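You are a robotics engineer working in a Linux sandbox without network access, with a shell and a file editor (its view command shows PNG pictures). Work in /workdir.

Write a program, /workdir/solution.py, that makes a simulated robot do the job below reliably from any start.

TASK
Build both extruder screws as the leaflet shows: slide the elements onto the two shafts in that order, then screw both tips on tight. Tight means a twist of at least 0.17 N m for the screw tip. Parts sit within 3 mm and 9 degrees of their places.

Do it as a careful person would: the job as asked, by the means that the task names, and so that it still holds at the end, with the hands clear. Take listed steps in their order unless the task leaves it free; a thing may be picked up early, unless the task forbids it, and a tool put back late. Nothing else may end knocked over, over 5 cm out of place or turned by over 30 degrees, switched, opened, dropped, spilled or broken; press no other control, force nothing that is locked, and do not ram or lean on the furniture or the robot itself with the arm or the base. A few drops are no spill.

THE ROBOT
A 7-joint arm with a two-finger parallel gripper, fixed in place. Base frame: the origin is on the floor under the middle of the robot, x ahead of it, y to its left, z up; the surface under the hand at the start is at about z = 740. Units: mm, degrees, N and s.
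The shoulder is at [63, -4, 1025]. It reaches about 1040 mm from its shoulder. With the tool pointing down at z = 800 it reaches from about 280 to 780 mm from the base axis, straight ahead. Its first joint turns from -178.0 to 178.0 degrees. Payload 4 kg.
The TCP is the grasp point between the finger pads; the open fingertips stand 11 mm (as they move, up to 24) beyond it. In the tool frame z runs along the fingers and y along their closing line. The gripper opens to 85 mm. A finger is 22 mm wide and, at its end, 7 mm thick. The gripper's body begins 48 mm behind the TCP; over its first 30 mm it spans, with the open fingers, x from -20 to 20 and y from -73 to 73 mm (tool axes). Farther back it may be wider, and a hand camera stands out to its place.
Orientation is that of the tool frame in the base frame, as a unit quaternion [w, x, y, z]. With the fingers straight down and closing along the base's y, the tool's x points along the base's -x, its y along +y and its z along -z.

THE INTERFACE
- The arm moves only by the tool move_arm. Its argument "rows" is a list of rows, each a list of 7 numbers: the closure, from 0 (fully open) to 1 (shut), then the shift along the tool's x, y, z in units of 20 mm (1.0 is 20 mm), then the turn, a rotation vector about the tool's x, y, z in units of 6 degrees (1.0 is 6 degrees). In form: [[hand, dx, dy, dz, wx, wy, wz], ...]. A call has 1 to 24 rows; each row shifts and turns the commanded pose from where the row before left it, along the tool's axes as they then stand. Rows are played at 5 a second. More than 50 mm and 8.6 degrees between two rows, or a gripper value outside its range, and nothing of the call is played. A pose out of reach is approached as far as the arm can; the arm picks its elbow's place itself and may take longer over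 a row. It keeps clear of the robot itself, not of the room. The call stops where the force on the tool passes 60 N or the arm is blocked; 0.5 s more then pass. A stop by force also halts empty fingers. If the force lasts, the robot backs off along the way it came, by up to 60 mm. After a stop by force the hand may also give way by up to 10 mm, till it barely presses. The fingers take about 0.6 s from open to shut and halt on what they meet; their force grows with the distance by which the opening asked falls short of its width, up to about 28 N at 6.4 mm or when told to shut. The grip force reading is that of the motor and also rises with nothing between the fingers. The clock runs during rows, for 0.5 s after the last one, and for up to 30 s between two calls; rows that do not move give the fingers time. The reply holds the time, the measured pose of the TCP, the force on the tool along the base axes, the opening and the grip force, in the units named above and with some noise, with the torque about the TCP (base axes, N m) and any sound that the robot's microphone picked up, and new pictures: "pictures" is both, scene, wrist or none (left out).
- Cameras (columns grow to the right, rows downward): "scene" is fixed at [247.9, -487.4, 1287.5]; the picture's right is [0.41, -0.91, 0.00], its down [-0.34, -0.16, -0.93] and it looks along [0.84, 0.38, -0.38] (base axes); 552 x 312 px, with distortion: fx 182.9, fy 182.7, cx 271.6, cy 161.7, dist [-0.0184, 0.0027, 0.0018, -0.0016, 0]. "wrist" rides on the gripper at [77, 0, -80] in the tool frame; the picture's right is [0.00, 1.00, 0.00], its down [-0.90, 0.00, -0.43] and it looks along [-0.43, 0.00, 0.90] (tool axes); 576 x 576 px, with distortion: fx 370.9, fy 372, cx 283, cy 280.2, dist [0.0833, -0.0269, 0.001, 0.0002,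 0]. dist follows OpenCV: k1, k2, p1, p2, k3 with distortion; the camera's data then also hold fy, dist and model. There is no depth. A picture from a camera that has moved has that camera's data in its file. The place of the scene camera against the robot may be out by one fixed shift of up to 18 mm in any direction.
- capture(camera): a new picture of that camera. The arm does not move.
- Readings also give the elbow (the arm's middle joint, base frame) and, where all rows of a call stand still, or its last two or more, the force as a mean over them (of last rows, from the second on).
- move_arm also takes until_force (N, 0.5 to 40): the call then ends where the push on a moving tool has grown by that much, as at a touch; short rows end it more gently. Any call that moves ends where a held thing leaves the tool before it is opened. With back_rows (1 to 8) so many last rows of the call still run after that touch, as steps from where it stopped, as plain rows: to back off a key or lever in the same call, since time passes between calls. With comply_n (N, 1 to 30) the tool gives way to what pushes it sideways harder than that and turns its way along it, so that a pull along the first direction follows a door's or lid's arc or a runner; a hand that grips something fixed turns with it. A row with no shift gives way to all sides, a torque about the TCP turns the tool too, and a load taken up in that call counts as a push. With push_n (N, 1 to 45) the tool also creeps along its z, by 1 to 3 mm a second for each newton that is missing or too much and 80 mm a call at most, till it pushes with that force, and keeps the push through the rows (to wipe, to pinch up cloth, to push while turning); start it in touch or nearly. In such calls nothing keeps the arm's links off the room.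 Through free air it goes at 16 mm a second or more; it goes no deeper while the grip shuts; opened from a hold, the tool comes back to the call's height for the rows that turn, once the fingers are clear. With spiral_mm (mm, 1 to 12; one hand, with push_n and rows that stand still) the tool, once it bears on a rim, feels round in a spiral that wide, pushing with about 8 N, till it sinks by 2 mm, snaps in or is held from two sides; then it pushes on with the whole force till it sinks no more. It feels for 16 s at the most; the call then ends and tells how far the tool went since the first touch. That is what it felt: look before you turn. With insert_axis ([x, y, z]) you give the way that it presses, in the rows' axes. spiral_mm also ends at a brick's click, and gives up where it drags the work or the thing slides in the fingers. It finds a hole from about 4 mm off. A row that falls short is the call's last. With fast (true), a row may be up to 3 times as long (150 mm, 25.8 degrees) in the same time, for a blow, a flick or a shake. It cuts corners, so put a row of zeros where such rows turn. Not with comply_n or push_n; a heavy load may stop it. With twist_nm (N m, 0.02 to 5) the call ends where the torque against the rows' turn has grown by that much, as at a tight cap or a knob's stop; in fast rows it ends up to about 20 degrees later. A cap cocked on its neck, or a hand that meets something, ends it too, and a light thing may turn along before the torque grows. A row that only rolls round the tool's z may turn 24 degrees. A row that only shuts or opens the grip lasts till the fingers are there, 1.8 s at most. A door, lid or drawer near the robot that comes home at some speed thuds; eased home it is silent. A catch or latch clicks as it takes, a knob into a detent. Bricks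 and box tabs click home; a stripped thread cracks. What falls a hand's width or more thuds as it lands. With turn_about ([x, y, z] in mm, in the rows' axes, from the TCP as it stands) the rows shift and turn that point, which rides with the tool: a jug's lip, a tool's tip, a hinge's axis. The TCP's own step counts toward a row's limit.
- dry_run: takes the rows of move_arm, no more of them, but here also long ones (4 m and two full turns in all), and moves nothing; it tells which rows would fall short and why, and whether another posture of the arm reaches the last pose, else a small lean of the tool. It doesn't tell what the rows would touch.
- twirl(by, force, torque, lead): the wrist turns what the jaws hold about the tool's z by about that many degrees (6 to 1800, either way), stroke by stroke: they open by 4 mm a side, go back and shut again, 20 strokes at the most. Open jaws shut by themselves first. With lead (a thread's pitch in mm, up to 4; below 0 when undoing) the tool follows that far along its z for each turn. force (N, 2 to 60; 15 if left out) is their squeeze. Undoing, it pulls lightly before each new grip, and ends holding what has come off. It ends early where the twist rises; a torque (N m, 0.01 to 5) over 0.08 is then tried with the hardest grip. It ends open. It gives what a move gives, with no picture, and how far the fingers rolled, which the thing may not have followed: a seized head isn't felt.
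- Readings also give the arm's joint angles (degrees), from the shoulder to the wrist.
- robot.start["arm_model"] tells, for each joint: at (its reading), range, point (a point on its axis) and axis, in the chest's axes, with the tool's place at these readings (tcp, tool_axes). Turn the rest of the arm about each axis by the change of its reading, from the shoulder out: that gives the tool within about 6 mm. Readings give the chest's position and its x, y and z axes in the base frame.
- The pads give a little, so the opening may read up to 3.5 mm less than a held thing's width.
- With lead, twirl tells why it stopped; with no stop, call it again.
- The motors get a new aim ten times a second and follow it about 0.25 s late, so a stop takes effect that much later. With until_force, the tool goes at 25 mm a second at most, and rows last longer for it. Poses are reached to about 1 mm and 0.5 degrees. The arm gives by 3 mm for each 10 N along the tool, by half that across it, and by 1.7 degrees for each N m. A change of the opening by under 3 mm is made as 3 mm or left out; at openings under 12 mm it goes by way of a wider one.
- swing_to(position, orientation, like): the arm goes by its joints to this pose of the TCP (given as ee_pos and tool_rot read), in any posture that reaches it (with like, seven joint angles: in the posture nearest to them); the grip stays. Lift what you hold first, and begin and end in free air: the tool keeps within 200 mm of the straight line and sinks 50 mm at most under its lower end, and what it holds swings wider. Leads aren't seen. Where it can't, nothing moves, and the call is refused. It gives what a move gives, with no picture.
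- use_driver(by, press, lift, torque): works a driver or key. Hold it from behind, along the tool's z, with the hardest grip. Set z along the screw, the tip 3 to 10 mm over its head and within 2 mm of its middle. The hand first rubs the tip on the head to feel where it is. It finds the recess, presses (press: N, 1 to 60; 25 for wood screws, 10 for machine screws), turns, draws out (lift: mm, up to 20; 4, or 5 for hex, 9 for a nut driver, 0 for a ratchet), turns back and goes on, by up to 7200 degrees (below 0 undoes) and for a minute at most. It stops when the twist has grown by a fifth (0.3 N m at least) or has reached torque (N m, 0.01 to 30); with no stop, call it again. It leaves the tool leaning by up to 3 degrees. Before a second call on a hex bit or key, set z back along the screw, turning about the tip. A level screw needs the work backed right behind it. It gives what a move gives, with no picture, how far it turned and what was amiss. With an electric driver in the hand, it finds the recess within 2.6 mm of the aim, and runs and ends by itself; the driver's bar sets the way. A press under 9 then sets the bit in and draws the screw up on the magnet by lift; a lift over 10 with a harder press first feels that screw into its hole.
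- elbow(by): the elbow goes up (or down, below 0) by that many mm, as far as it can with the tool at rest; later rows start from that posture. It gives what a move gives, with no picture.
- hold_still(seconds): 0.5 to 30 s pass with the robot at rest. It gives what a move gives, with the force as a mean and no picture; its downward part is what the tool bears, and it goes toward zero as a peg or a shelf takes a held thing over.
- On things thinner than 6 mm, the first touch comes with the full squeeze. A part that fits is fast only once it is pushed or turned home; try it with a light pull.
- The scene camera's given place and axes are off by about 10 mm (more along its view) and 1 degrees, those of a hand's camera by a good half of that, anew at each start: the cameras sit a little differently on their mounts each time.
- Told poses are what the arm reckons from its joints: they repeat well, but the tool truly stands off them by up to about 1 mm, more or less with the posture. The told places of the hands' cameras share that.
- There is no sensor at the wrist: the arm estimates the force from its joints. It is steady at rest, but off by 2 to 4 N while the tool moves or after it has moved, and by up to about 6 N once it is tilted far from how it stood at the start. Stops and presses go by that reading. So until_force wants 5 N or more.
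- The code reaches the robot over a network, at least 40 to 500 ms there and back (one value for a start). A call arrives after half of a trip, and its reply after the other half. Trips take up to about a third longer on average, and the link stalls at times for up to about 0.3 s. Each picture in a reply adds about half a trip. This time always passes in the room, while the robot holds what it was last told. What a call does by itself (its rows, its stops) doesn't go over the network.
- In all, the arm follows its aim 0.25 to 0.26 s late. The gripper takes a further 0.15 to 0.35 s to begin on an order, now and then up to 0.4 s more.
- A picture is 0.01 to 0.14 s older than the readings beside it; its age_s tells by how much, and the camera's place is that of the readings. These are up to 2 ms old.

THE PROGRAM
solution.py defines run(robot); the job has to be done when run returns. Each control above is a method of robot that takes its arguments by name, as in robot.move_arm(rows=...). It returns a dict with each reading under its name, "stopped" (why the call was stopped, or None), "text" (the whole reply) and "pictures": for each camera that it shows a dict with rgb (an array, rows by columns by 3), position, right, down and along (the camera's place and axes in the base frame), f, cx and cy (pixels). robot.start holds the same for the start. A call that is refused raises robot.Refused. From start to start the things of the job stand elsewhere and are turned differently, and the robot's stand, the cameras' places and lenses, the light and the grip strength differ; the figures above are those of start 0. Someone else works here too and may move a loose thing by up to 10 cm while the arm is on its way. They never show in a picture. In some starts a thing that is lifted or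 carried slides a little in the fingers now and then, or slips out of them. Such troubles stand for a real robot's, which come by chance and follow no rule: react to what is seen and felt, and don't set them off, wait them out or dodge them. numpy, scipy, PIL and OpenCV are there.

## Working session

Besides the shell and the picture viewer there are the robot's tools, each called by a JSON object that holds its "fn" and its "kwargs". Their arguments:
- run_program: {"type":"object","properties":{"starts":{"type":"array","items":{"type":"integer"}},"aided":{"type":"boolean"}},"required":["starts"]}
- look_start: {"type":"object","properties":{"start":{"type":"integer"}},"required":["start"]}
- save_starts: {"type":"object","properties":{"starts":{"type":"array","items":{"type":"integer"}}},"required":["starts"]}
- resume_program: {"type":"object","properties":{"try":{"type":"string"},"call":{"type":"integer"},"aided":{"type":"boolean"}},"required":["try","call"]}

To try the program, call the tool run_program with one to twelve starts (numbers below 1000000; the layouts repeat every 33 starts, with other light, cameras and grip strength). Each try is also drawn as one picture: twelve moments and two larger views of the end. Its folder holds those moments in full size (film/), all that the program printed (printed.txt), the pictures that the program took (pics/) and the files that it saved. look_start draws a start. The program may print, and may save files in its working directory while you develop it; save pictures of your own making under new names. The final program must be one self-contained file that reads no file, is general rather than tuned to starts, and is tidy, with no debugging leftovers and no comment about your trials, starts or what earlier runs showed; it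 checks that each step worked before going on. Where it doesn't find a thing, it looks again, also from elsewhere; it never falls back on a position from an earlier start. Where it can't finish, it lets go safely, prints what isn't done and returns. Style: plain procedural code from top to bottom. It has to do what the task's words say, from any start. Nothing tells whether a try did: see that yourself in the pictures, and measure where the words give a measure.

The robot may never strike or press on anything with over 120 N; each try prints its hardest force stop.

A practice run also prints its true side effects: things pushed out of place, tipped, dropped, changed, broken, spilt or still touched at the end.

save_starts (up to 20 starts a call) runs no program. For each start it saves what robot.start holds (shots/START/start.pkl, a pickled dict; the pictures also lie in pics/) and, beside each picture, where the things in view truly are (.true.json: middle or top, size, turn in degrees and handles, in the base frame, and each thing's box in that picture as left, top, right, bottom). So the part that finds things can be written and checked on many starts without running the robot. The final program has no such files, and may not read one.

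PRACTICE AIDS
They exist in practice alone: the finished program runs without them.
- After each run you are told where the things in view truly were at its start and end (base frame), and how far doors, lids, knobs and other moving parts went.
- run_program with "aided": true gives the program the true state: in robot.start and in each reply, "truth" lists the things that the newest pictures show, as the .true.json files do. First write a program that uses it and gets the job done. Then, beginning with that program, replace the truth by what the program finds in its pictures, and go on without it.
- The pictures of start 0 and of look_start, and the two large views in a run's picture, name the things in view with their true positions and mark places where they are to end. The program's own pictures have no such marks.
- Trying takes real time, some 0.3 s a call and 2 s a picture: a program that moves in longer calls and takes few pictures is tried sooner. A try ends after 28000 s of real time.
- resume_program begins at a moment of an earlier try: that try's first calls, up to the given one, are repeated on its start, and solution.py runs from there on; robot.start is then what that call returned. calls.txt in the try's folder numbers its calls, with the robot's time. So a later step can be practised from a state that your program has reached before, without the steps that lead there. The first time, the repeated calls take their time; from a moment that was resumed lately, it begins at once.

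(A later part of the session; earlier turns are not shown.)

```bash
cd /workdir && ls -la src dev | head -80 && wc -l src/*.py && cat src/a_*.py src/b_*.py
```

```text
dev:
total 416152
drwxr-xr-x 2 agent agent      4096 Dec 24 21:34 .
drwxr-xr-x 9 agent agent      4096 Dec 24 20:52 ..
-rw-r--r-- 1 agent agent       326 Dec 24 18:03 cal2.pkl
-rw-r--r-- 1 agent agent 308911207 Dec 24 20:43 cases.pkl
-rw-r--r-- 1 agent agent      1483 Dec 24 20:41 ds.py
-rw-r--r-- 1 agent agent      2142 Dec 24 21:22 e_lay.py
-rw-r--r-- 1 agent agent       963 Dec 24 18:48 e_survey.py
-rw-r--r-- 1 agent agent       947 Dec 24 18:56 e_survey2.py
-rw-r--r-- 1 agent agent      1968 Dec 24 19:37 e_tip.py
-rw-r--r-- 1 agent agent      1802 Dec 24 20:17 e_tip2.py
-rw-r--r-- 1 agent agent      1178 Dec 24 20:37 e_tip3.py
-rw-r--r-- 1 agent agent       301 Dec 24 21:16 ed.py
-rw-r--r-- 1 agent agent      1718 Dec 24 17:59 geo.py
-rw-r--r-- 1 agent agent      1270 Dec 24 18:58 ld.py
-rw-r--r-- 1 agent agent      1721 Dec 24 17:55 lib0.py
-rw-r--r-- 1 agent agent      2680 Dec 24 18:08 lib1.py
-rw-r--r-- 1 agent agent 101653325 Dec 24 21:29 lying.pkl
-rwxr-xr-x 1 agent agent       168 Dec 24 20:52 mk.sh
-rw-r--r-- 1 agent agent       249 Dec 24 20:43 mkcases.py
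-rw-r--r-- 1 agent agent       707 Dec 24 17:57 mont.py
-rw-r--r-- 1 agent agent   9704777 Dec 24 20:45 polar.pkl
-rw-r--r-- 1 agent agent       632 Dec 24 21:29 post.py
-rwxr-xr-x 1 agent agent       179 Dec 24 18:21 pp.sh
-rw-r--r-- 1 agent agent      1970 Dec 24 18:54 stands.pkl
-rw-r--r-- 1 agent agent   5591485 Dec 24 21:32 strips.pkl
-rw-r--r-- 1 agent agent     11177 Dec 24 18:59 sv.pkl
-rw-r--r-- 1 agent agent       887 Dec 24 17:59 t1.py
-rw-r--r-- 1 agent agent       776 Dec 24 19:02 t10.py
-rw-r--r-- 1 agent agent      1473 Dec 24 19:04 t11.py
-rw-r--r-- 1 agent agent      1116 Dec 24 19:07 t12.py
-rw-r--r-- 1 agent agent      1471 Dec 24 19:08 t13.py
-rw-r--r-- 1 agent agent       469 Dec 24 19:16 t14.py
-rw-r--r-- 1 agent agent       942 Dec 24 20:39 t15.py
-rw-r--r-- 1 agent agent       549 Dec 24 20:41 t16.py
-rw-r--r-- 1 agent agent       775 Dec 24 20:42 t17.py
-rw-r--r-- 1 agent agent       622 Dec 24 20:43 t18.py
-rw-r--r-- 1 agent agent      1124 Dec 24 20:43 t19.py
-rw-r--r-- 1 agent agent      1793 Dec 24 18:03 t2.py
-rw-r--r-- 1 agent agent       757 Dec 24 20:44 t20.py
-rw-r--r-- 1 agent agent      1118 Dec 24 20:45 t21.py
-rw-r--r-- 1 agent agent      1143 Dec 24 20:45 t22.py
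-rw-r--r-- 1 agent agent       503 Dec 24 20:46 t23.py
-rw-r--r-- 1 agent agent      1039 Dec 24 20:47 t24.py
-rw-r--r-- 1 agent agent       744 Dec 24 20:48 t25.py
-rw-r--r-- 1 agent agent      1055 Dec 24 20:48 t26.py
-rw-r--r-- 1 agent agent       758 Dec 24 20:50 t27.py
-rw-r--r-- 1 agent agent       281 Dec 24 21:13 t28.py
-rw-r--r-- 1 agent agent      1061 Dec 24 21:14 t29.py
-rw-r--r-- 1 agent agent       387 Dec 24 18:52 t3.py
-rw-r--r-- 1 agent agent      1578 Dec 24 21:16 t30.py
-rw-r--r-- 1 agent agent      1275 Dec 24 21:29 t31.py
-rw-r--r-- 1 agent agent       790 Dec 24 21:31 t32.py
-rw-r--r-- 1 agent agent       735 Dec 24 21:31 t33.py
-rw-r--r-- 1 agent agent      1081 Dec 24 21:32 t34.py
-rw-r--r-- 1 agent agent      1169 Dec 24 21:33 t35.py
-rw-r--r-- 1 agent agent      1431 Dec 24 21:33 t35b.py
-rw-r--r-- 1 agent agent      1051 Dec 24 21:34 t36.py
-rw-r--r-- 1 agent agent      1469 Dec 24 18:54 t4.py
-rw-r--r-- 1 agent agent      1223 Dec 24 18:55 t5.py
-rw-r--r-- 1 agent agent       410 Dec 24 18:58 t6.py
-rw-r--r-- 1 agent agent       827 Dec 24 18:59 t7.py
-rw-r--r-- 1 agent agent      1242 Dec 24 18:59 t8.py
-rw-r--r-- 1 agent agent      1776 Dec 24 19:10 t9.py
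-rw-r--r-- 1 agent agent      4143 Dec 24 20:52 tail_log.py
-rw-r--r-- 1 agent agent       534 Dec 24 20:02 tail_truth.py
-rw-r--r-- 1 agent agent       322 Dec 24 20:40 times.py

src:
total 84
drwxr-xr-x 2 agent agent 4096 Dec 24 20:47 .
drwxr-xr-x 9 agent agent 4096 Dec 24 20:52 ..
-rw-r--r-- 1 agent agent 1502 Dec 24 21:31 a_head.py
-rw-r--r-- 1 agent agent 1373 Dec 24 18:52 b_geo.py
-rw-r--r-- 1 agent agent 4003 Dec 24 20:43 c_cam.py
-rw-r--r-- 1 agent agent 6447 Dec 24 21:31 d_move.py
-rw-r--r-- 1 agent agent 3668 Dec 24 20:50 e_stand.py
-rw-r--r-- 1 agent agent 8206 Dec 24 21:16 f_parts.py
-rw-r--r-- 1 agent agent 7024 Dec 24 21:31 g_fit.py
   38 src/a_head.py
   44 src/b_geo.py
   91 src/c_cam.py
  131 src/d_move.py
   70 src/e_stand.py
  147 src/f_parts.py
  120 src/g_fit.py
  162 src/h_plan.py
   58 src/i_survey.py
  204 src/j_act.py
   40 src/k_main.py
 1105 total
"""Builds the two extruder screws: threads the elements onto the shafts, then screws the tips on."""
from types import SimpleNamespace

import cv2
import numpy as np
from scipy.ndimage import gaussian_filter1d, maximum_filter1d
from scipy.optimize import least_squares
from scipy.spatial.transform import Rotation

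# The job, as the leaflet shows it: every step is done on both shafts.
ORDER = ["conveying", "kneading", "reverse", "conveying", "mixing", "kneading", "conveying"]
HEIGHT = {"conveying": 26.0, "kneading": 20.0, "reverse": 14.0, "mixing": 16.0, "tip": 28.0}
RADIUS = {"conveying": 14.5, "kneading": 14.5, "reverse": 14.5, "mixing": 14.5, "tip": 12.0}
BORE, BORE_MOUTH = 6.3, 7.2
FLIGHT_ANGLE = 0.0
TOP_LOBES = {"kneading": -45.0}
TIGHT = 0.2

# The stand. Its own axes run away from the robot and along the plate to the left.
TABLE_Z, PLATE_Z, SEAT_Z, HEX_TOP_Z, SHAFT_TOP_Z = 740.0, 756.0, 776.0, 924.0, 934.0
PLATE_HALF = np.array([45.0, 95.0])
PLATE_SCREWS = np.array([[-33.0, -83.0], [-33.0, 83.0], [33.0, -83.0], [33.0, 83.0]])
SHAFTS = np.array([[0.0, 45.0], [0.0, -45.0]])
LEAFLET_HALF = 210.0

# The robot.
SHOULDER = np.array([60.0, 0.0, 1025.0])
UPPER_ARM, FOREARM, WRIST_TO_TCP = 420.8, 314.4, 309.5
FULL_OPENING = 85.0
TRAVEL_Z, LEAN_Z = 992.0, 900.0
TILTS = {35.0: 0.0, 28.0: 0.6, 43.0: 0.6, 21.0: 2.0, 52.0: 2.0, 12.0: 2.0, 0.0: 0.0, -10.0: 2.0, -20.0: 2.0, -32.0: 2.0}
DETOUR, IMPOSSIBLE = 14.0, 100.0


class Trouble(Exception):
    """A step that could not be done."""


# ---------------------------------------------------------------- geometry

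def wrap(angle, period=360.0):
    return (angle + period / 2) % period - period / 2


def direction(angle):
    """Level unit vector(s) at that many degrees from the base's x."""
    a = np.radians(angle)
    return np.stack([np.cos(a), np.sin(a)], -1)


def azimuth(point):
    return np.degrees(np.arctan2(point[1] - SHOULDER[1], point[0] - SHOULDER[0]))


def at_height(xy, z):
    xy = np.asarray(xy, float)
    return np.concatenate([xy[..., :2], np.broadcast_to(z, xy.shape[:-1])[..., None]], -1)


def from_frame(frame, uv):
    """Base x, y of points given in a level frame (x, y, heading)."""
    uv = np.asarray(uv, float)
    return frame[:2] + uv[..., :1] * direction(frame[2]) + uv[..., 1:2] * direction(frame[2] + 90)


def into_frame(frame, xy):
    d = np.asarray(xy, float)[..., :2] - frame[:2]
    return np.stack([d @ direction(frame[2]), d @ direction(frame[2] + 90)], -1)


def tool_axes(heading, tilt):
    """The tool's axes with its camera side toward heading and the fingers swung that way by tilt."""
    c, s = direction(heading)
    ct, st = direction(tilt)
    return np.array([[c * ct, s, c * st], [s * ct, -c, s * st], [st, 0.0, -ct]])


def measured_axes(reading):
    q = reading["tool_rot"]
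    return Rotation.from_quat([q[1], q[2], q[3], q[0]]).as_matrix()
```

```bash
cd /workdir && cat src/c_*.py src/d_*.py src/e_*.py src/f_*.py
```

```text
# ---------------------------------------------------------------- the hand's camera

def make_view(picture, reading):
    """A picture with the camera's told place and the state of the hand."""
    u, _, vt = np.linalg.svd(np.array([picture["right"], picture["down"], picture["along"]]).T)
    return SimpleNamespace(
        rgb=np.asarray(picture["rgb"], np.float32), place=np.array(picture["position"], float), axes=u @ vt,
        focal=np.array([picture["f"], picture.get("fy", picture["f"])]),
        middle=np.array([picture["cx"], picture["cy"]]), dist=picture.get("dist", [0.0] * 5),
        tcp=np.array(reading["ee_pos"], float), tool=measured_axes(reading), width=reading["width"])


def take_view(w):
    return make_view(w.robot.capture(camera="wrist")["pictures"]["wrist"], w.reading)


def camera_pose(view, mount):
    """The camera's place and axes, corrected by how it sits on its mount (shift, then turn)."""
    turn = Rotation.from_rotvec(mount[3:], degrees=True).as_matrix()
    return view.place + view.axes @ mount[:3], view.axes @ turn


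def project(view, mount, points):
    place, axes = camera_pose(view, mount)
    q = (points - place) @ axes
    depth = np.maximum(q[..., 2], 1.0)
    x, y = np.clip(q[..., 0] / depth, -1.3, 1.3), np.clip(q[..., 1] / depth, -1.3, 1.3)
    k1, k2, p1, p2, k3 = view.dist
    r2 = x * x + y * y
    gain = 1 + r2 * (k1 + r2 * (k2 + r2 * k3))
    bent = [x * gain + 2 * p1 * x * y + p2 * (r2 + 2 * x * x), y * gain + p1 * (r2 + 2 * y * y) + 2 * p2 * x * y]
    return np.stack(bent, -1) * view.focal + view.middle


def sample(image, pixels):
    pixels = pixels.astype(np.float32)
    return cv2.remap(image, pixels[..., 0], pixels[..., 1], cv2.INTER_LINEAR)


def window(image, offset, size):
    """A square of the image about its middle plus an offset (rows, columns)."""
    middle = (np.array(image.shape) - 1) / 2 + offset
    return cv2.getRectSubPix(image.astype(np.float32, copy=False), (size, size), (float(middle[1]), float(middle[0])))


def level_grid(middle, z, half, step):
    """Points of a level square; rows run along the base's x and columns along its y."""
    ticks = np.arange(-half, half + step / 2, step)
    return at_height(np.stack(np.meshgrid(middle[0] + ticks, middle[1] + ticks, indexing="ij"), -1), z)


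def box_corners(xs, ys, zs):
    return np.array([[x, y, z] for x in xs for y in ys for z in zs], float)


def blot(mask, pixels):
    cv2.fillConvexPoly(mask, cv2.convexHull(np.round(pixels).astype(np.int32)), 0)


def fingertip_z(opening):
    """How far the fingertips stand beyond the TCP."""
    return np.interp(opening, [0, 30, 50, 70, 85], [24.5, 24.0, 22.0, 17.0, 11.0])


def finger_boxes(opening):
    """The two fingers as boxes (x, y and z ranges) in the tool frame."""
    inner, tip = opening / 2, fingertip_z(opening)
    knuckle = np.interp(opening, [0, 47, 85], [62, 67, 74])
    one = [((-11, 11), (inner, inner + 7.5), (tip - 38, tip)),
           ((-8, 8), (inner + 7.5, inner + 14), (tip - 38, tip - 9)),
           ((-19.5, 19.5), (inner - 2, inner + 16), (tip - 60, tip - 38)),
           ((-13.5, 13.5), (inner + 16, inner + 35), (tip - 60, tip - 40)),
           ((-13.5, 13.5), (20, knuckle), (-90, tip - 60))]
    return one + [(xs, (-ys[1], -ys[0]), zs) for xs, ys, zs in one]


def open_sight(view, mount, margin=3):
    """Mask of the pixels that the robot's own hand does not hide."""
    mask = np.ones(view.rgb.shape[:2], np.float32)
    for box in finger_boxes(view.width) + [((-20, 20), (-40, 40), (-78, -46))]:
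        blot(mask, project(view, mount, view.tcp + box_corners(*box) @ view.tool.T))
    return cv2.erode(mask, np.ones((2 * margin + 1,) * 2, np.uint8), borderValue=0)


def table_colour(view):
    """The colour of the bench top, which fills most of the picture's upper half."""
    pixels = view.rgb[:view.rgb.shape[0] // 2:4, ::4].reshape(-1, 3)
    light = pixels.sum(1)
    return np.median(pixels[light > 0.6 * np.percentile(light, 85)], axis=0)


# ---------------------------------------------------------------- moving

def adopt_measured_pose(w):
    """Takes the measured pose as the commanded one, as the robot does after a stop."""
    w.place, w.axes = np.array(w.reading["ee_pos"], float), measured_axes(w.reading)
    heading = np.degrees(np.arctan2(w.axes[0, 1], -w.axes[1, 1]))
    rough = w.reading["joint angles"][6] + azimuth(w.place)
    w.heading = rough + wrap(heading - rough)
    w.tilt = np.degrees(np.arctan2(w.axes[2, 0], -w.axes[2, 2]))


def follow(w, poses, step, settle, **options):
    """Leads the tool along close-set poses (x, y, z, heading, tilt). Tells whether it got through without a stop.

    A free move that ends with rows at rest leaves the measured pose as the start of the next one.
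    """
    change = np.diff(poses, axis=0)
    effort = np.maximum(np.linalg.norm(change[:, :3], axis=1) / step, np.linalg.norm(change[:, 3:], axis=1) / 7.5)
    effort = np.r_[0, np.cumsum(effort + 1e-9)]
    rows, place, axes = [], w.place, w.axes
    for mark in np.linspace(0, effort[-1], int(np.ceil(effort[-1])) + 1)[1:]:
        pose = np.array([np.interp(mark, effort, column) for column in poses.T])
        spin = Rotation.from_matrix(axes.T @ tool_axes(*pose[3:])).as_rotvec(degrees=True)
        rows.append([w.closure, *(axes.T @ (pose[:3] - place) / 20).tolist(), *(spin / 6).tolist()])
        place, axes = pose[:3], tool_axes(*pose[3:])
    rows += [[w.closure, 0, 0, 0, 0, 0, 0]] * settle
    for first in range(0, len(rows), 24):
        w.reading = w.robot.move_arm(rows=rows[first:first + 24], **options)
        if w.reading["stopped"] or "out of reach" in w.reading["text"]:
            adopt_measured_pose(w)
            return False
    w.place, w.axes, (w.heading, w.tilt) = place, axes, poses[-1, 3:]
    if settle and not options:
        w.place, w.axes = np.array(w.reading["ee_pos"], float), measured_axes(w.reading)
    return True


def move(w, place, heading=None, tilt=None, step=45.0, settle=0, **options):
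    """Moves the tool in a straight line."""
    goal = [*place, w.heading if heading is None else heading, w.tilt if tilt is None else tilt]
    return follow(w, np.array([[*w.place, w.heading, w.tilt], goal]), step, settle, **options)


def travel_tilt(tilt):
    return float(np.clip(tilt, 0, 35))


def rise(w):
    """Goes straight up to the travelling height, easing a steep tilt of the hand once it is above the shafts."""
    if w.place[2] < TRAVEL_Z - 3:
        stages = [(w.place[2], w.tilt), (max(w.place[2], LEAN_Z), w.tilt), (TRAVEL_Z, travel_tilt(w.tilt))]
        follow(w, np.array([[*w.place[:2], z, w.heading, tilt] for z, tilt in stages]), 45.0, 0)


def descend(w, place, tilt):
    """Comes down from the travelling height to a place in free air."""
    stages = [[*w.place, w.heading, w.tilt], [*place[:2], LEAN_Z, w.heading, tilt], [*place, w.heading, tilt]]
    return follow(w, np.array(stages), 45.0, 2)


def travel(w, place, heading, tilt):
    """Goes round the robot, above everything on the bench, with the wrist neither too near nor too far."""
    rise(w)
    if abs(w.reading["joint angles"][4]) > 110:
        move(w, at_height(w.place, TRAVEL_Z + 80))
        swing(w, at_height(SHOULDER[:2] + 480 * direction(azimuth(w.place)), TRAVEL_Z + 80), azimuth(w.place), 0.0)
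    if abs(w.reading["joint angles"][2]) > 55:
        w.reading = w.robot.elbow(by=300)
    ends = [[np.linalg.norm(p[:2] - SHOULDER[:2]), azimuth(p), p[2], h, t]
            for p, h, t in ((w.place, w.heading, w.tilt), (place, heading, tilt))]
    out, around, z, headings, tilts = np.linspace(*ends, 60).T
    along, aside = WRIST_TO_TCP * np.sin(np.radians(tilts)) * direction(headings - around).T
    wrist = np.hypot(out - along, aside)
    wrist = np.clip(wrist, min(330, wrist[0], wrist[-1]), max(650, wrist[0], wrist[-1]))
    xy = SHOULDER[:2] + direction(around) * (along + np.sqrt(np.maximum(wrist ** 2 - aside ** 2, 0)))[:, None]
    return follow(w, np.column_stack([xy, z, headings, tilts]), 45.0, 1)


def set_opening(w, opening):
    closure = float(1 - opening / FULL_OPENING)
    if closure != w.closure:
        w.closure = closure
        w.reading = w.robot.move_arm(rows=[[closure, 0, 0, 0, 0, 0, 0]] * 2)


def roll(w, opening, heading):
    """Sets the opening, then turns the upright hand briskly about its own axis."""
    w.closure = float(1 - opening / FULL_OPENING)
    count = int(np.ceil(abs(heading - w.heading) / 22))
    rows = [[w.closure, 0, 0, 0, 0, 0, float(w.heading - heading) / count / 6]] * count
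    w.reading = w.robot.move_arm(rows=[[w.closure, 0, 0, 0, 0, 0, 0]] * 2 + rows)
    w.heading, w.axes = heading, tool_axes(heading, 0.0)
    if w.reading["stopped"]:
        adopt_measured_pose(w)


def swing(w, place, heading, tilt):
    """Goes by the joints to a pose in free air, ending with the elbow up."""
    q = Rotation.from_matrix(tool_axes(heading, tilt)).as_quat()
    toward = azimuth(place - WRIST_TO_TCP * tool_axes(heading, tilt)[:, 2])
    w.reading = w.robot.swing_to(position=[float(v) for v in place], orientation=[float(q[i]) for i in (3, 0, 1, 2)],
                                 like=[float(toward), 15, 0, 80, 0, 85 - float(tilt), float(heading - toward)])
    adopt_measured_pose(w)


def tcp_for_camera(w, camera_place, heading, tilt):
    return camera_place - tool_axes(heading, tilt) @ w.camera_in_tool


def look_from_above(w, target, heading=None, height=420.0, by_joints=False):
    """A view with a point of the bench in the middle of the part that the fingers leave free."""
    out = np.linalg.norm(target[:2] - SHOULDER[:2])
    camera = SHOULDER[:2] + direction(azimuth(target)) * np.clip(out, 470, 620)
    heading = azimuth(target) if heading is None else heading
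    tilt = 9.5 + np.degrees(np.arctan2((target[:2] - camera) @ direction(heading), height))
    place = tcp_for_camera(w, at_height(camera, TABLE_Z + height), heading, tilt)
    if by_joints:
        swing(w, place, heading, tilt)
    travel(w, place, heading, tilt)
    return take_view(w)


def look_along(w, target, heading, tilt, above_axis):
    """A view with the target that many degrees above the camera's axis."""
    slant = np.radians(tilt - 25.5 + above_axis)
    place = tcp_for_camera(w, target, heading, tilt)
    place += np.r_[-np.tan(slant) * direction(heading), 1.0] * (TRAVEL_Z - place[2])
    travel(w, place, heading, tilt)
    return take_view(w)


# ---------------------------------------------------------------- the stand

def teal_mask(rgb, white):
    r, g, b = np.moveaxis(cv2.GaussianBlur(rgb, (0, 0), 1.0) / white + 0.02, -1, 0)
    return ((r < 0.86 * g) & (b > 0.85 * g) & (b < 1.25 * g) & (g > 0.12)).astype(np.uint8)


def spot_plate(w, view):
    """The level frame of the largest teal patch that could be the plate, and whether it is all in view."""
    place, axes = camera_pose(view, w.mount)
    grid = level_grid(place + axes[:, 2] * (PLATE_Z - place[2]) / axes[2, 2], PLATE_Z, 600, 2.0)
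    teal = teal_mask(sample(view.rgb, project(view, w.mount, grid)), table_colour(view))
    teal = cv2.morphologyEx(teal, cv2.MORPH_OPEN, np.ones((3, 3), np.uint8))
    teal = cv2.morphologyEx(teal, cv2.MORPH_CLOSE, np.ones((15, 15), np.uint8))
    count, labels = cv2.connectedComponents(teal)
    patches = [grid[labels == i][:, :2] for i in range(1, count)]
    patches = [p for p in patches if 500 < len(p) < 7000]
    if not patches:
        return None, False
    nearest = min(patches, key=lambda p: np.linalg.norm(p.mean(0) - SHOULDER[:2]))
    middle, size, angle = cv2.minAreaRect(nearest.astype(np.float32))
    heading = angle if size[0] < size[1] else angle + 90
    heading = azimuth(middle) + wrap(heading - azimuth(middle), 180)
    whole = np.all(np.abs(np.sort(size) - 2 * PLATE_HALF - 6) < 20)
    return np.array([*middle, heading]), whole


def peak(scores):
    """Row, column (to a fraction of a cell) and value of the highest score; None if it lies on the border."""
    i, j = np.unravel_index(np.argmax(scores), scores.shape)
    if not (0 < i < scores.shape[0] - 1 and 0 < j < scores.shape[1] - 1):
        return None
    fraction = [(a - c) / (2 * (a + c - 2 * b) - 1e-9) for a, b, c in (scores[i - 1:i + 2, j], scores[i, j - 1:j + 2])]
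    return np.array([i, j]) + fraction, scores[i, j]


def find_plate_screws(w, view, reach):
    """Pixels of the plate's corner screws that show within reach (mm) of where they are expected."""
    step, found = 0.4, {}
    rim = np.linalg.norm(level_grid((0, 0), 0, 6.0, step), axis=-1)
    template = np.clip(4.5 - rim, 0, 1).astype(np.float32)
    sight = open_sight(view, w.mount)
    for index, screw in enumerate(from_frame(w.stand, PLATE_SCREWS)):
        grid = level_grid(screw, PLATE_Z + 1, 6.0 + reach, step)
        pixels = project(view, w.mount, grid)
        patch = sample(view.rgb, pixels)
        redness = (patch[..., 0] - patch[..., 1]) / (patch.sum(-1) + 10)
        best = peak(cv2.matchTemplate(redness, template, cv2.TM_CCOEFF_NORMED))
        if best is not None and best[1] > 0.75 and sample(sight, pixels).min() > 0.5:
            found[index] = project(view, w.mount, at_height(screw + best[0] * step - reach, PLATE_Z + 1))
    return found


def fit_stand(w, views, reach):
    """Fits the stand's place and the camera's seat on its mount to the plate's screws in all views."""
    sightings = [(view, find_plate_screws(w, view, reach)) for view in views]
    sightings = [(view, list(found), np.array(list(found.values()))) for view, found in sightings if len(found) > 1]
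    if not sightings:
        return 0

    def misfit(x):
        screws = at_height(from_frame(x[6:9], PLATE_SCREWS), PLATE_Z + 1 + x[9])
        errors = [(project(view, x[:6], screws[which]) - pixels).ravel() for view, which, pixels in sightings]
        return np.concatenate(errors + [x[:3] / 12, x[3:6] / 1.5, x[9:] / 2])

    fit = least_squares(misfit, np.r_[w.mount, w.stand, 0.0], loss="soft_l1", f_scale=0.7)
    w.mount, w.stand = fit.x[:6], fit.x[6:9]
    return int(np.sum(np.abs(fit.fun[:-7]).reshape(-1, 2).max(1) < 2))


# ---------------------------------------------------------------- the leaflet and the loose parts

def find_leaflet(w, views):
    """The level frame at the middle of the leaflet's foot, behind the stand; None if none shows."""
    us, vs = np.arange(100.0, 400.0), np.arange(-380.0, 381.0, 4.0)
    best = (0.0, None)
    shades = [np.log(v.rgb.sum(-1) + 10) for v in views]
    sights = [bench_sight(w, v) for v in views]
    for turn in np.arange(-12.0, 12.1, 1.0):
        frame = w.stand + [0, 0, turn]
        points = at_height(from_frame(frame, np.stack(np.meshgrid(us, vs, indexing="ij"), -1)), TABLE_Z)
        total, weight = 0.0, 0.01
        for view, shade, sight in zip(views, shades, sights):
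            pixels = project(view, w.mount, points)
            seen = cv2.erode(sample(sight, pixels), np.ones((9, 1), np.uint8))
            total = total + seen * np.gradient(cv2.GaussianBlur(sample(shade, pixels), (3, 5), 1.0), axis=0)
            weight = weight + seen
        edge = np.clip(np.abs(total / weight) / 0.02, 0, 1)
        line = cv2.blur(edge, (int(2 * LEAFLET_HALF / 4), 1), borderType=cv2.BORDER_CONSTANT)
        rows = np.flatnonzero(line.max(1) > 0.7)
        if len(rows):
            row = rows[0] + np.argmax(line[rows[0]:rows[0] + 4].max(1))
            foot = np.array([*from_frame(frame, [us[row], vs[np.argmax(line[row])]]), frame[2]])
            score = line[row].max() + (us[-1] - into_frame(w.stand, foot)[0]) / 100
            best = max(best, (score, foot), key=lambda pair: pair[0])
    return best[1]


def column_outline(middle, radius, low, high):
    ring = middle + radius * direction(np.arange(0, 360, 30))
    return np.vstack([at_height(ring, low), at_height(ring, high)])


def bench_sight(w, view):
    """Mask of the pixels that neither the hand, the stand nor the leaflet fills."""
    mask = open_sight(view, w.mount)
    plate = box_corners(*[(-half - 1, half + 1) for half in PLATE_HALF], (TABLE_Z, PLATE_Z))
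    solids = [at_height(from_frame(w.stand, plate[:, :2]), plate[:, 2])]
    for shaft, top in zip(from_frame(w.stand, SHAFTS), w.stack_top):
        solids += [column_outline(shaft, 19, PLATE_Z, top), column_outline(shaft, 10, top, SHAFT_TOP_Z + 2)]
    if w.leaflet is not None:
        sheet = np.array([[u, v * (LEAFLET_HALF + 6), z] for u, z in ((-4, TABLE_Z), (185, 1006)) for v in (-1, 1)])
        solids.append(at_height(from_frame(w.leaflet, sheet[:, :2]), sheet[:, 2]))
    for solid in solids:
        blot(mask, outline_in_view(view, w.mount, solid))
    return mask


def outline_in_view(view, mount, corners):
    """Pixels whose hull covers the part of a convex solid that lies in the camera's field."""
    share = np.linspace(0, 1, 25)[:, None, None, None]
    points = (corners[:, None] * share + corners[None] * (1 - share)).reshape(-1, 3)
    place, axes = camera_pose(view, mount)
    q = (points - place) @ axes
    inside = np.abs(q[:, :2]).max(1) < 1.3 * q[:, 2]
    return project(view, mount, points[inside]) if inside.any() else np.full((1, 2), -9.0)


def disc(inner, outer, step):
    rim = np.linalg.norm(level_grid((0, 0), 0, outer, step), axis=-1)
    kernel = ((rim >= inner) & (rim <= outer)).astype(np.float32)
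    return kernel / kernel.sum()


def colour_masks(relative):
    """Which pixels have each kind's colour; relative holds colours as multiples of the bench's."""
    r, g, b = np.moveaxis(relative, -1, 0) + 0.03
    warm = r > 1.3 * b
    return {"reverse": b > 1.5 * r, "mixing": warm & (g > 0.67 * r), "tip": (r > 1.6 * b) & (g <= 0.67 * r),
            "kneading": ~warm & (b < 1.5 * r) & (r > 0.8 * g) & (g < 0.5)}


def identify(w, view, sight, xy, ground):
    """Kind and middle of the part that lies near xy; ground is the bench's colour there."""
    step = 0.75
    grid = level_grid(xy, TABLE_Z + 10, 27, step)
    pixels = project(view, w.mount, grid)
    relative = cv2.GaussianBlur(sample(view.rgb, pixels), (0, 0), 1.0) / ground
    seen = sample(sight, pixels) > 0.99
    near = seen & (np.linalg.norm(grid[..., :2] - xy, axis=-1) < 22)
    masks = {kind: mask & near for kind, mask in colour_masks(relative).items()}
    area = {kind: mask.sum() * step ** 2 for kind, mask in masks.items()}
    kind = max(("reverse", "mixing", "tip"), key=area.get)
    if area[kind] < 110:
        body = near & (np.linalg.norm(grid[..., :2] - xy, axis=-1) < 14)
        kind = "kneading" if area["kneading"] > 330 and np.percentile(relative[body, 1], 60) < 0.52 else "conveying"
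    if kind == "conveying":
        grid = level_grid(xy, TABLE_Z + HEIGHT[kind], 24, step)
        shade = np.log(sample(view.rgb, project(view, w.mount, grid)).sum(-1) + 20)
        quarters = np.array_split(direction(np.arange(0, 360, 15)), 4)
        rims = [np.mean([window(shade, 9 * d / step, 33) for d in quarter], axis=0) for quarter in quarters]
        hole = window(cv2.filter2D(shade, -1, disc(0, 6, step)), np.zeros(2), 33)
        best = peak(np.min(rims, axis=0) + np.mean(rims, axis=0) - 2 * hole)
        return kind, xy + (best[0] - 16) * step if best else xy
    count, labels, stats, _ = cv2.connectedComponentsWithStats(masks[kind].astype(np.uint8))
    points = grid[labels == 1 + np.argmax(stats[1:, cv2.CC_STAT_AREA])][:, :2]
    hull = cv2.moments(cv2.convexHull((points - xy).astype(np.float32)))
    middle = xy + np.array([hull["m10"], hull["m01"]]) / max(hull["m00"], 1)
    place, _ = camera_pose(view, w.mount)
    return kind, middle + (place[:2] - middle) * (min(HEIGHT[kind], 20) / 2 - 10) / (place[2] - TABLE_Z - 10)


def new_part(kind, xy, doubt):
    """A loose part. Once measured it has a yaw if it stands, or the heading of its axis if it lies on its side."""
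    return SimpleNamespace(kind=kind, xy=xy, doubt=doubt, yaw=None, certainty=0.0, axis=None)


def spot_parts(w, view):
    """The parts that a view shows on the bench, and a test for places where it shows bare bench."""
    step, level = 1.5, TABLE_Z + 13
    place, _ = camera_pose(view, w.mount)
    height, sight, white = place[2] - level, bench_sight(w, view), table_colour(view)
    grid = level_grid(place, level, step * round(0.9 * height / step), step)
    pixels = project(view, w.mount, grid)
    seen = sample(sight, pixels) > 0.99
    rgb = sample(cv2.GaussianBlur(view.rgb, (0, 0), max(0.6, 220 / height)), pixels)
    filled = np.where(seen[..., None], rgb, white)
    ground = cv2.resize(cv2.medianBlur(filled[::2, ::2].astype(np.uint8), 27), rgb.shape[1::-1]).astype(np.float32) + 1
    tint, relative = np.log(ground / white), np.log((rgb + 2) / ground)
    bench = (np.ptp(tint, axis=-1) < 0.15) & (tint.mean(-1) > -0.7)
    slope = np.hypot(*np.gradient(np.log(rgb.mean(-1) + 8))) / step
    busy = (slope > 0.035) | (np.abs(relative.mean(-1)) > 0.33) | (np.ptp(relative, axis=-1) > 0.25) | ~bench
    busy = cv2.morphologyEx((busy & seen).astype(np.float32), cv2.MORPH_CLOSE, (disc(0, 3, step) > 0).astype(np.uint8))

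    def share(inner, outer):
        kernel = disc(inner, outer, step)
        visible = cv2.filter2D(seen.astype(np.float32), -1, kernel, borderType=cv2.BORDER_CONSTANT)
        return cv2.filter2D(busy * seen, -1, kernel, borderType=cv2.BORDER_CONSTANT) / (visible + 1e-3), visible

    (core, core_seen), (body, body_seen), (around, around_seen) = share(0, 10.5), share(0, 18), share(25.5, 33)
    score = core * core_seen + body * body_seen - around
    tops = (score == cv2.dilate(score, np.ones((21, 21), np.uint8))) & (core > 0.75) & (body > 0.42) & (around < 0.3)
    parts = []
    for i, j in zip(*np.nonzero(tops & bench & (body_seen > 0.8) & (around_seen > 0.5))):
        slant = np.linalg.norm(grid[i, j, :2] - place[:2]) / height
        if slant < 0.8 and all(np.linalg.norm(grid[i, j, :2] - p.xy) > 22 for p in parts):
            kind, xy = identify(w, view, sight, grid[i, j, :2], ground[i, j])
            doubt = height / 400 + 2 * slant + 25 * (1 - body_seen[i, j])
            parts.append(new_part(kind, xy, doubt))

    def is_bare(xy):
        i, j = np.round((xy - grid[0, 0, :2]) / step).astype(int)
        return 0 <= min(i, j) and max(i, j) < len(grid) and core_seen[i, j] > 0.8 and core[i, j] < 0.3

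    return parts, is_bare
```

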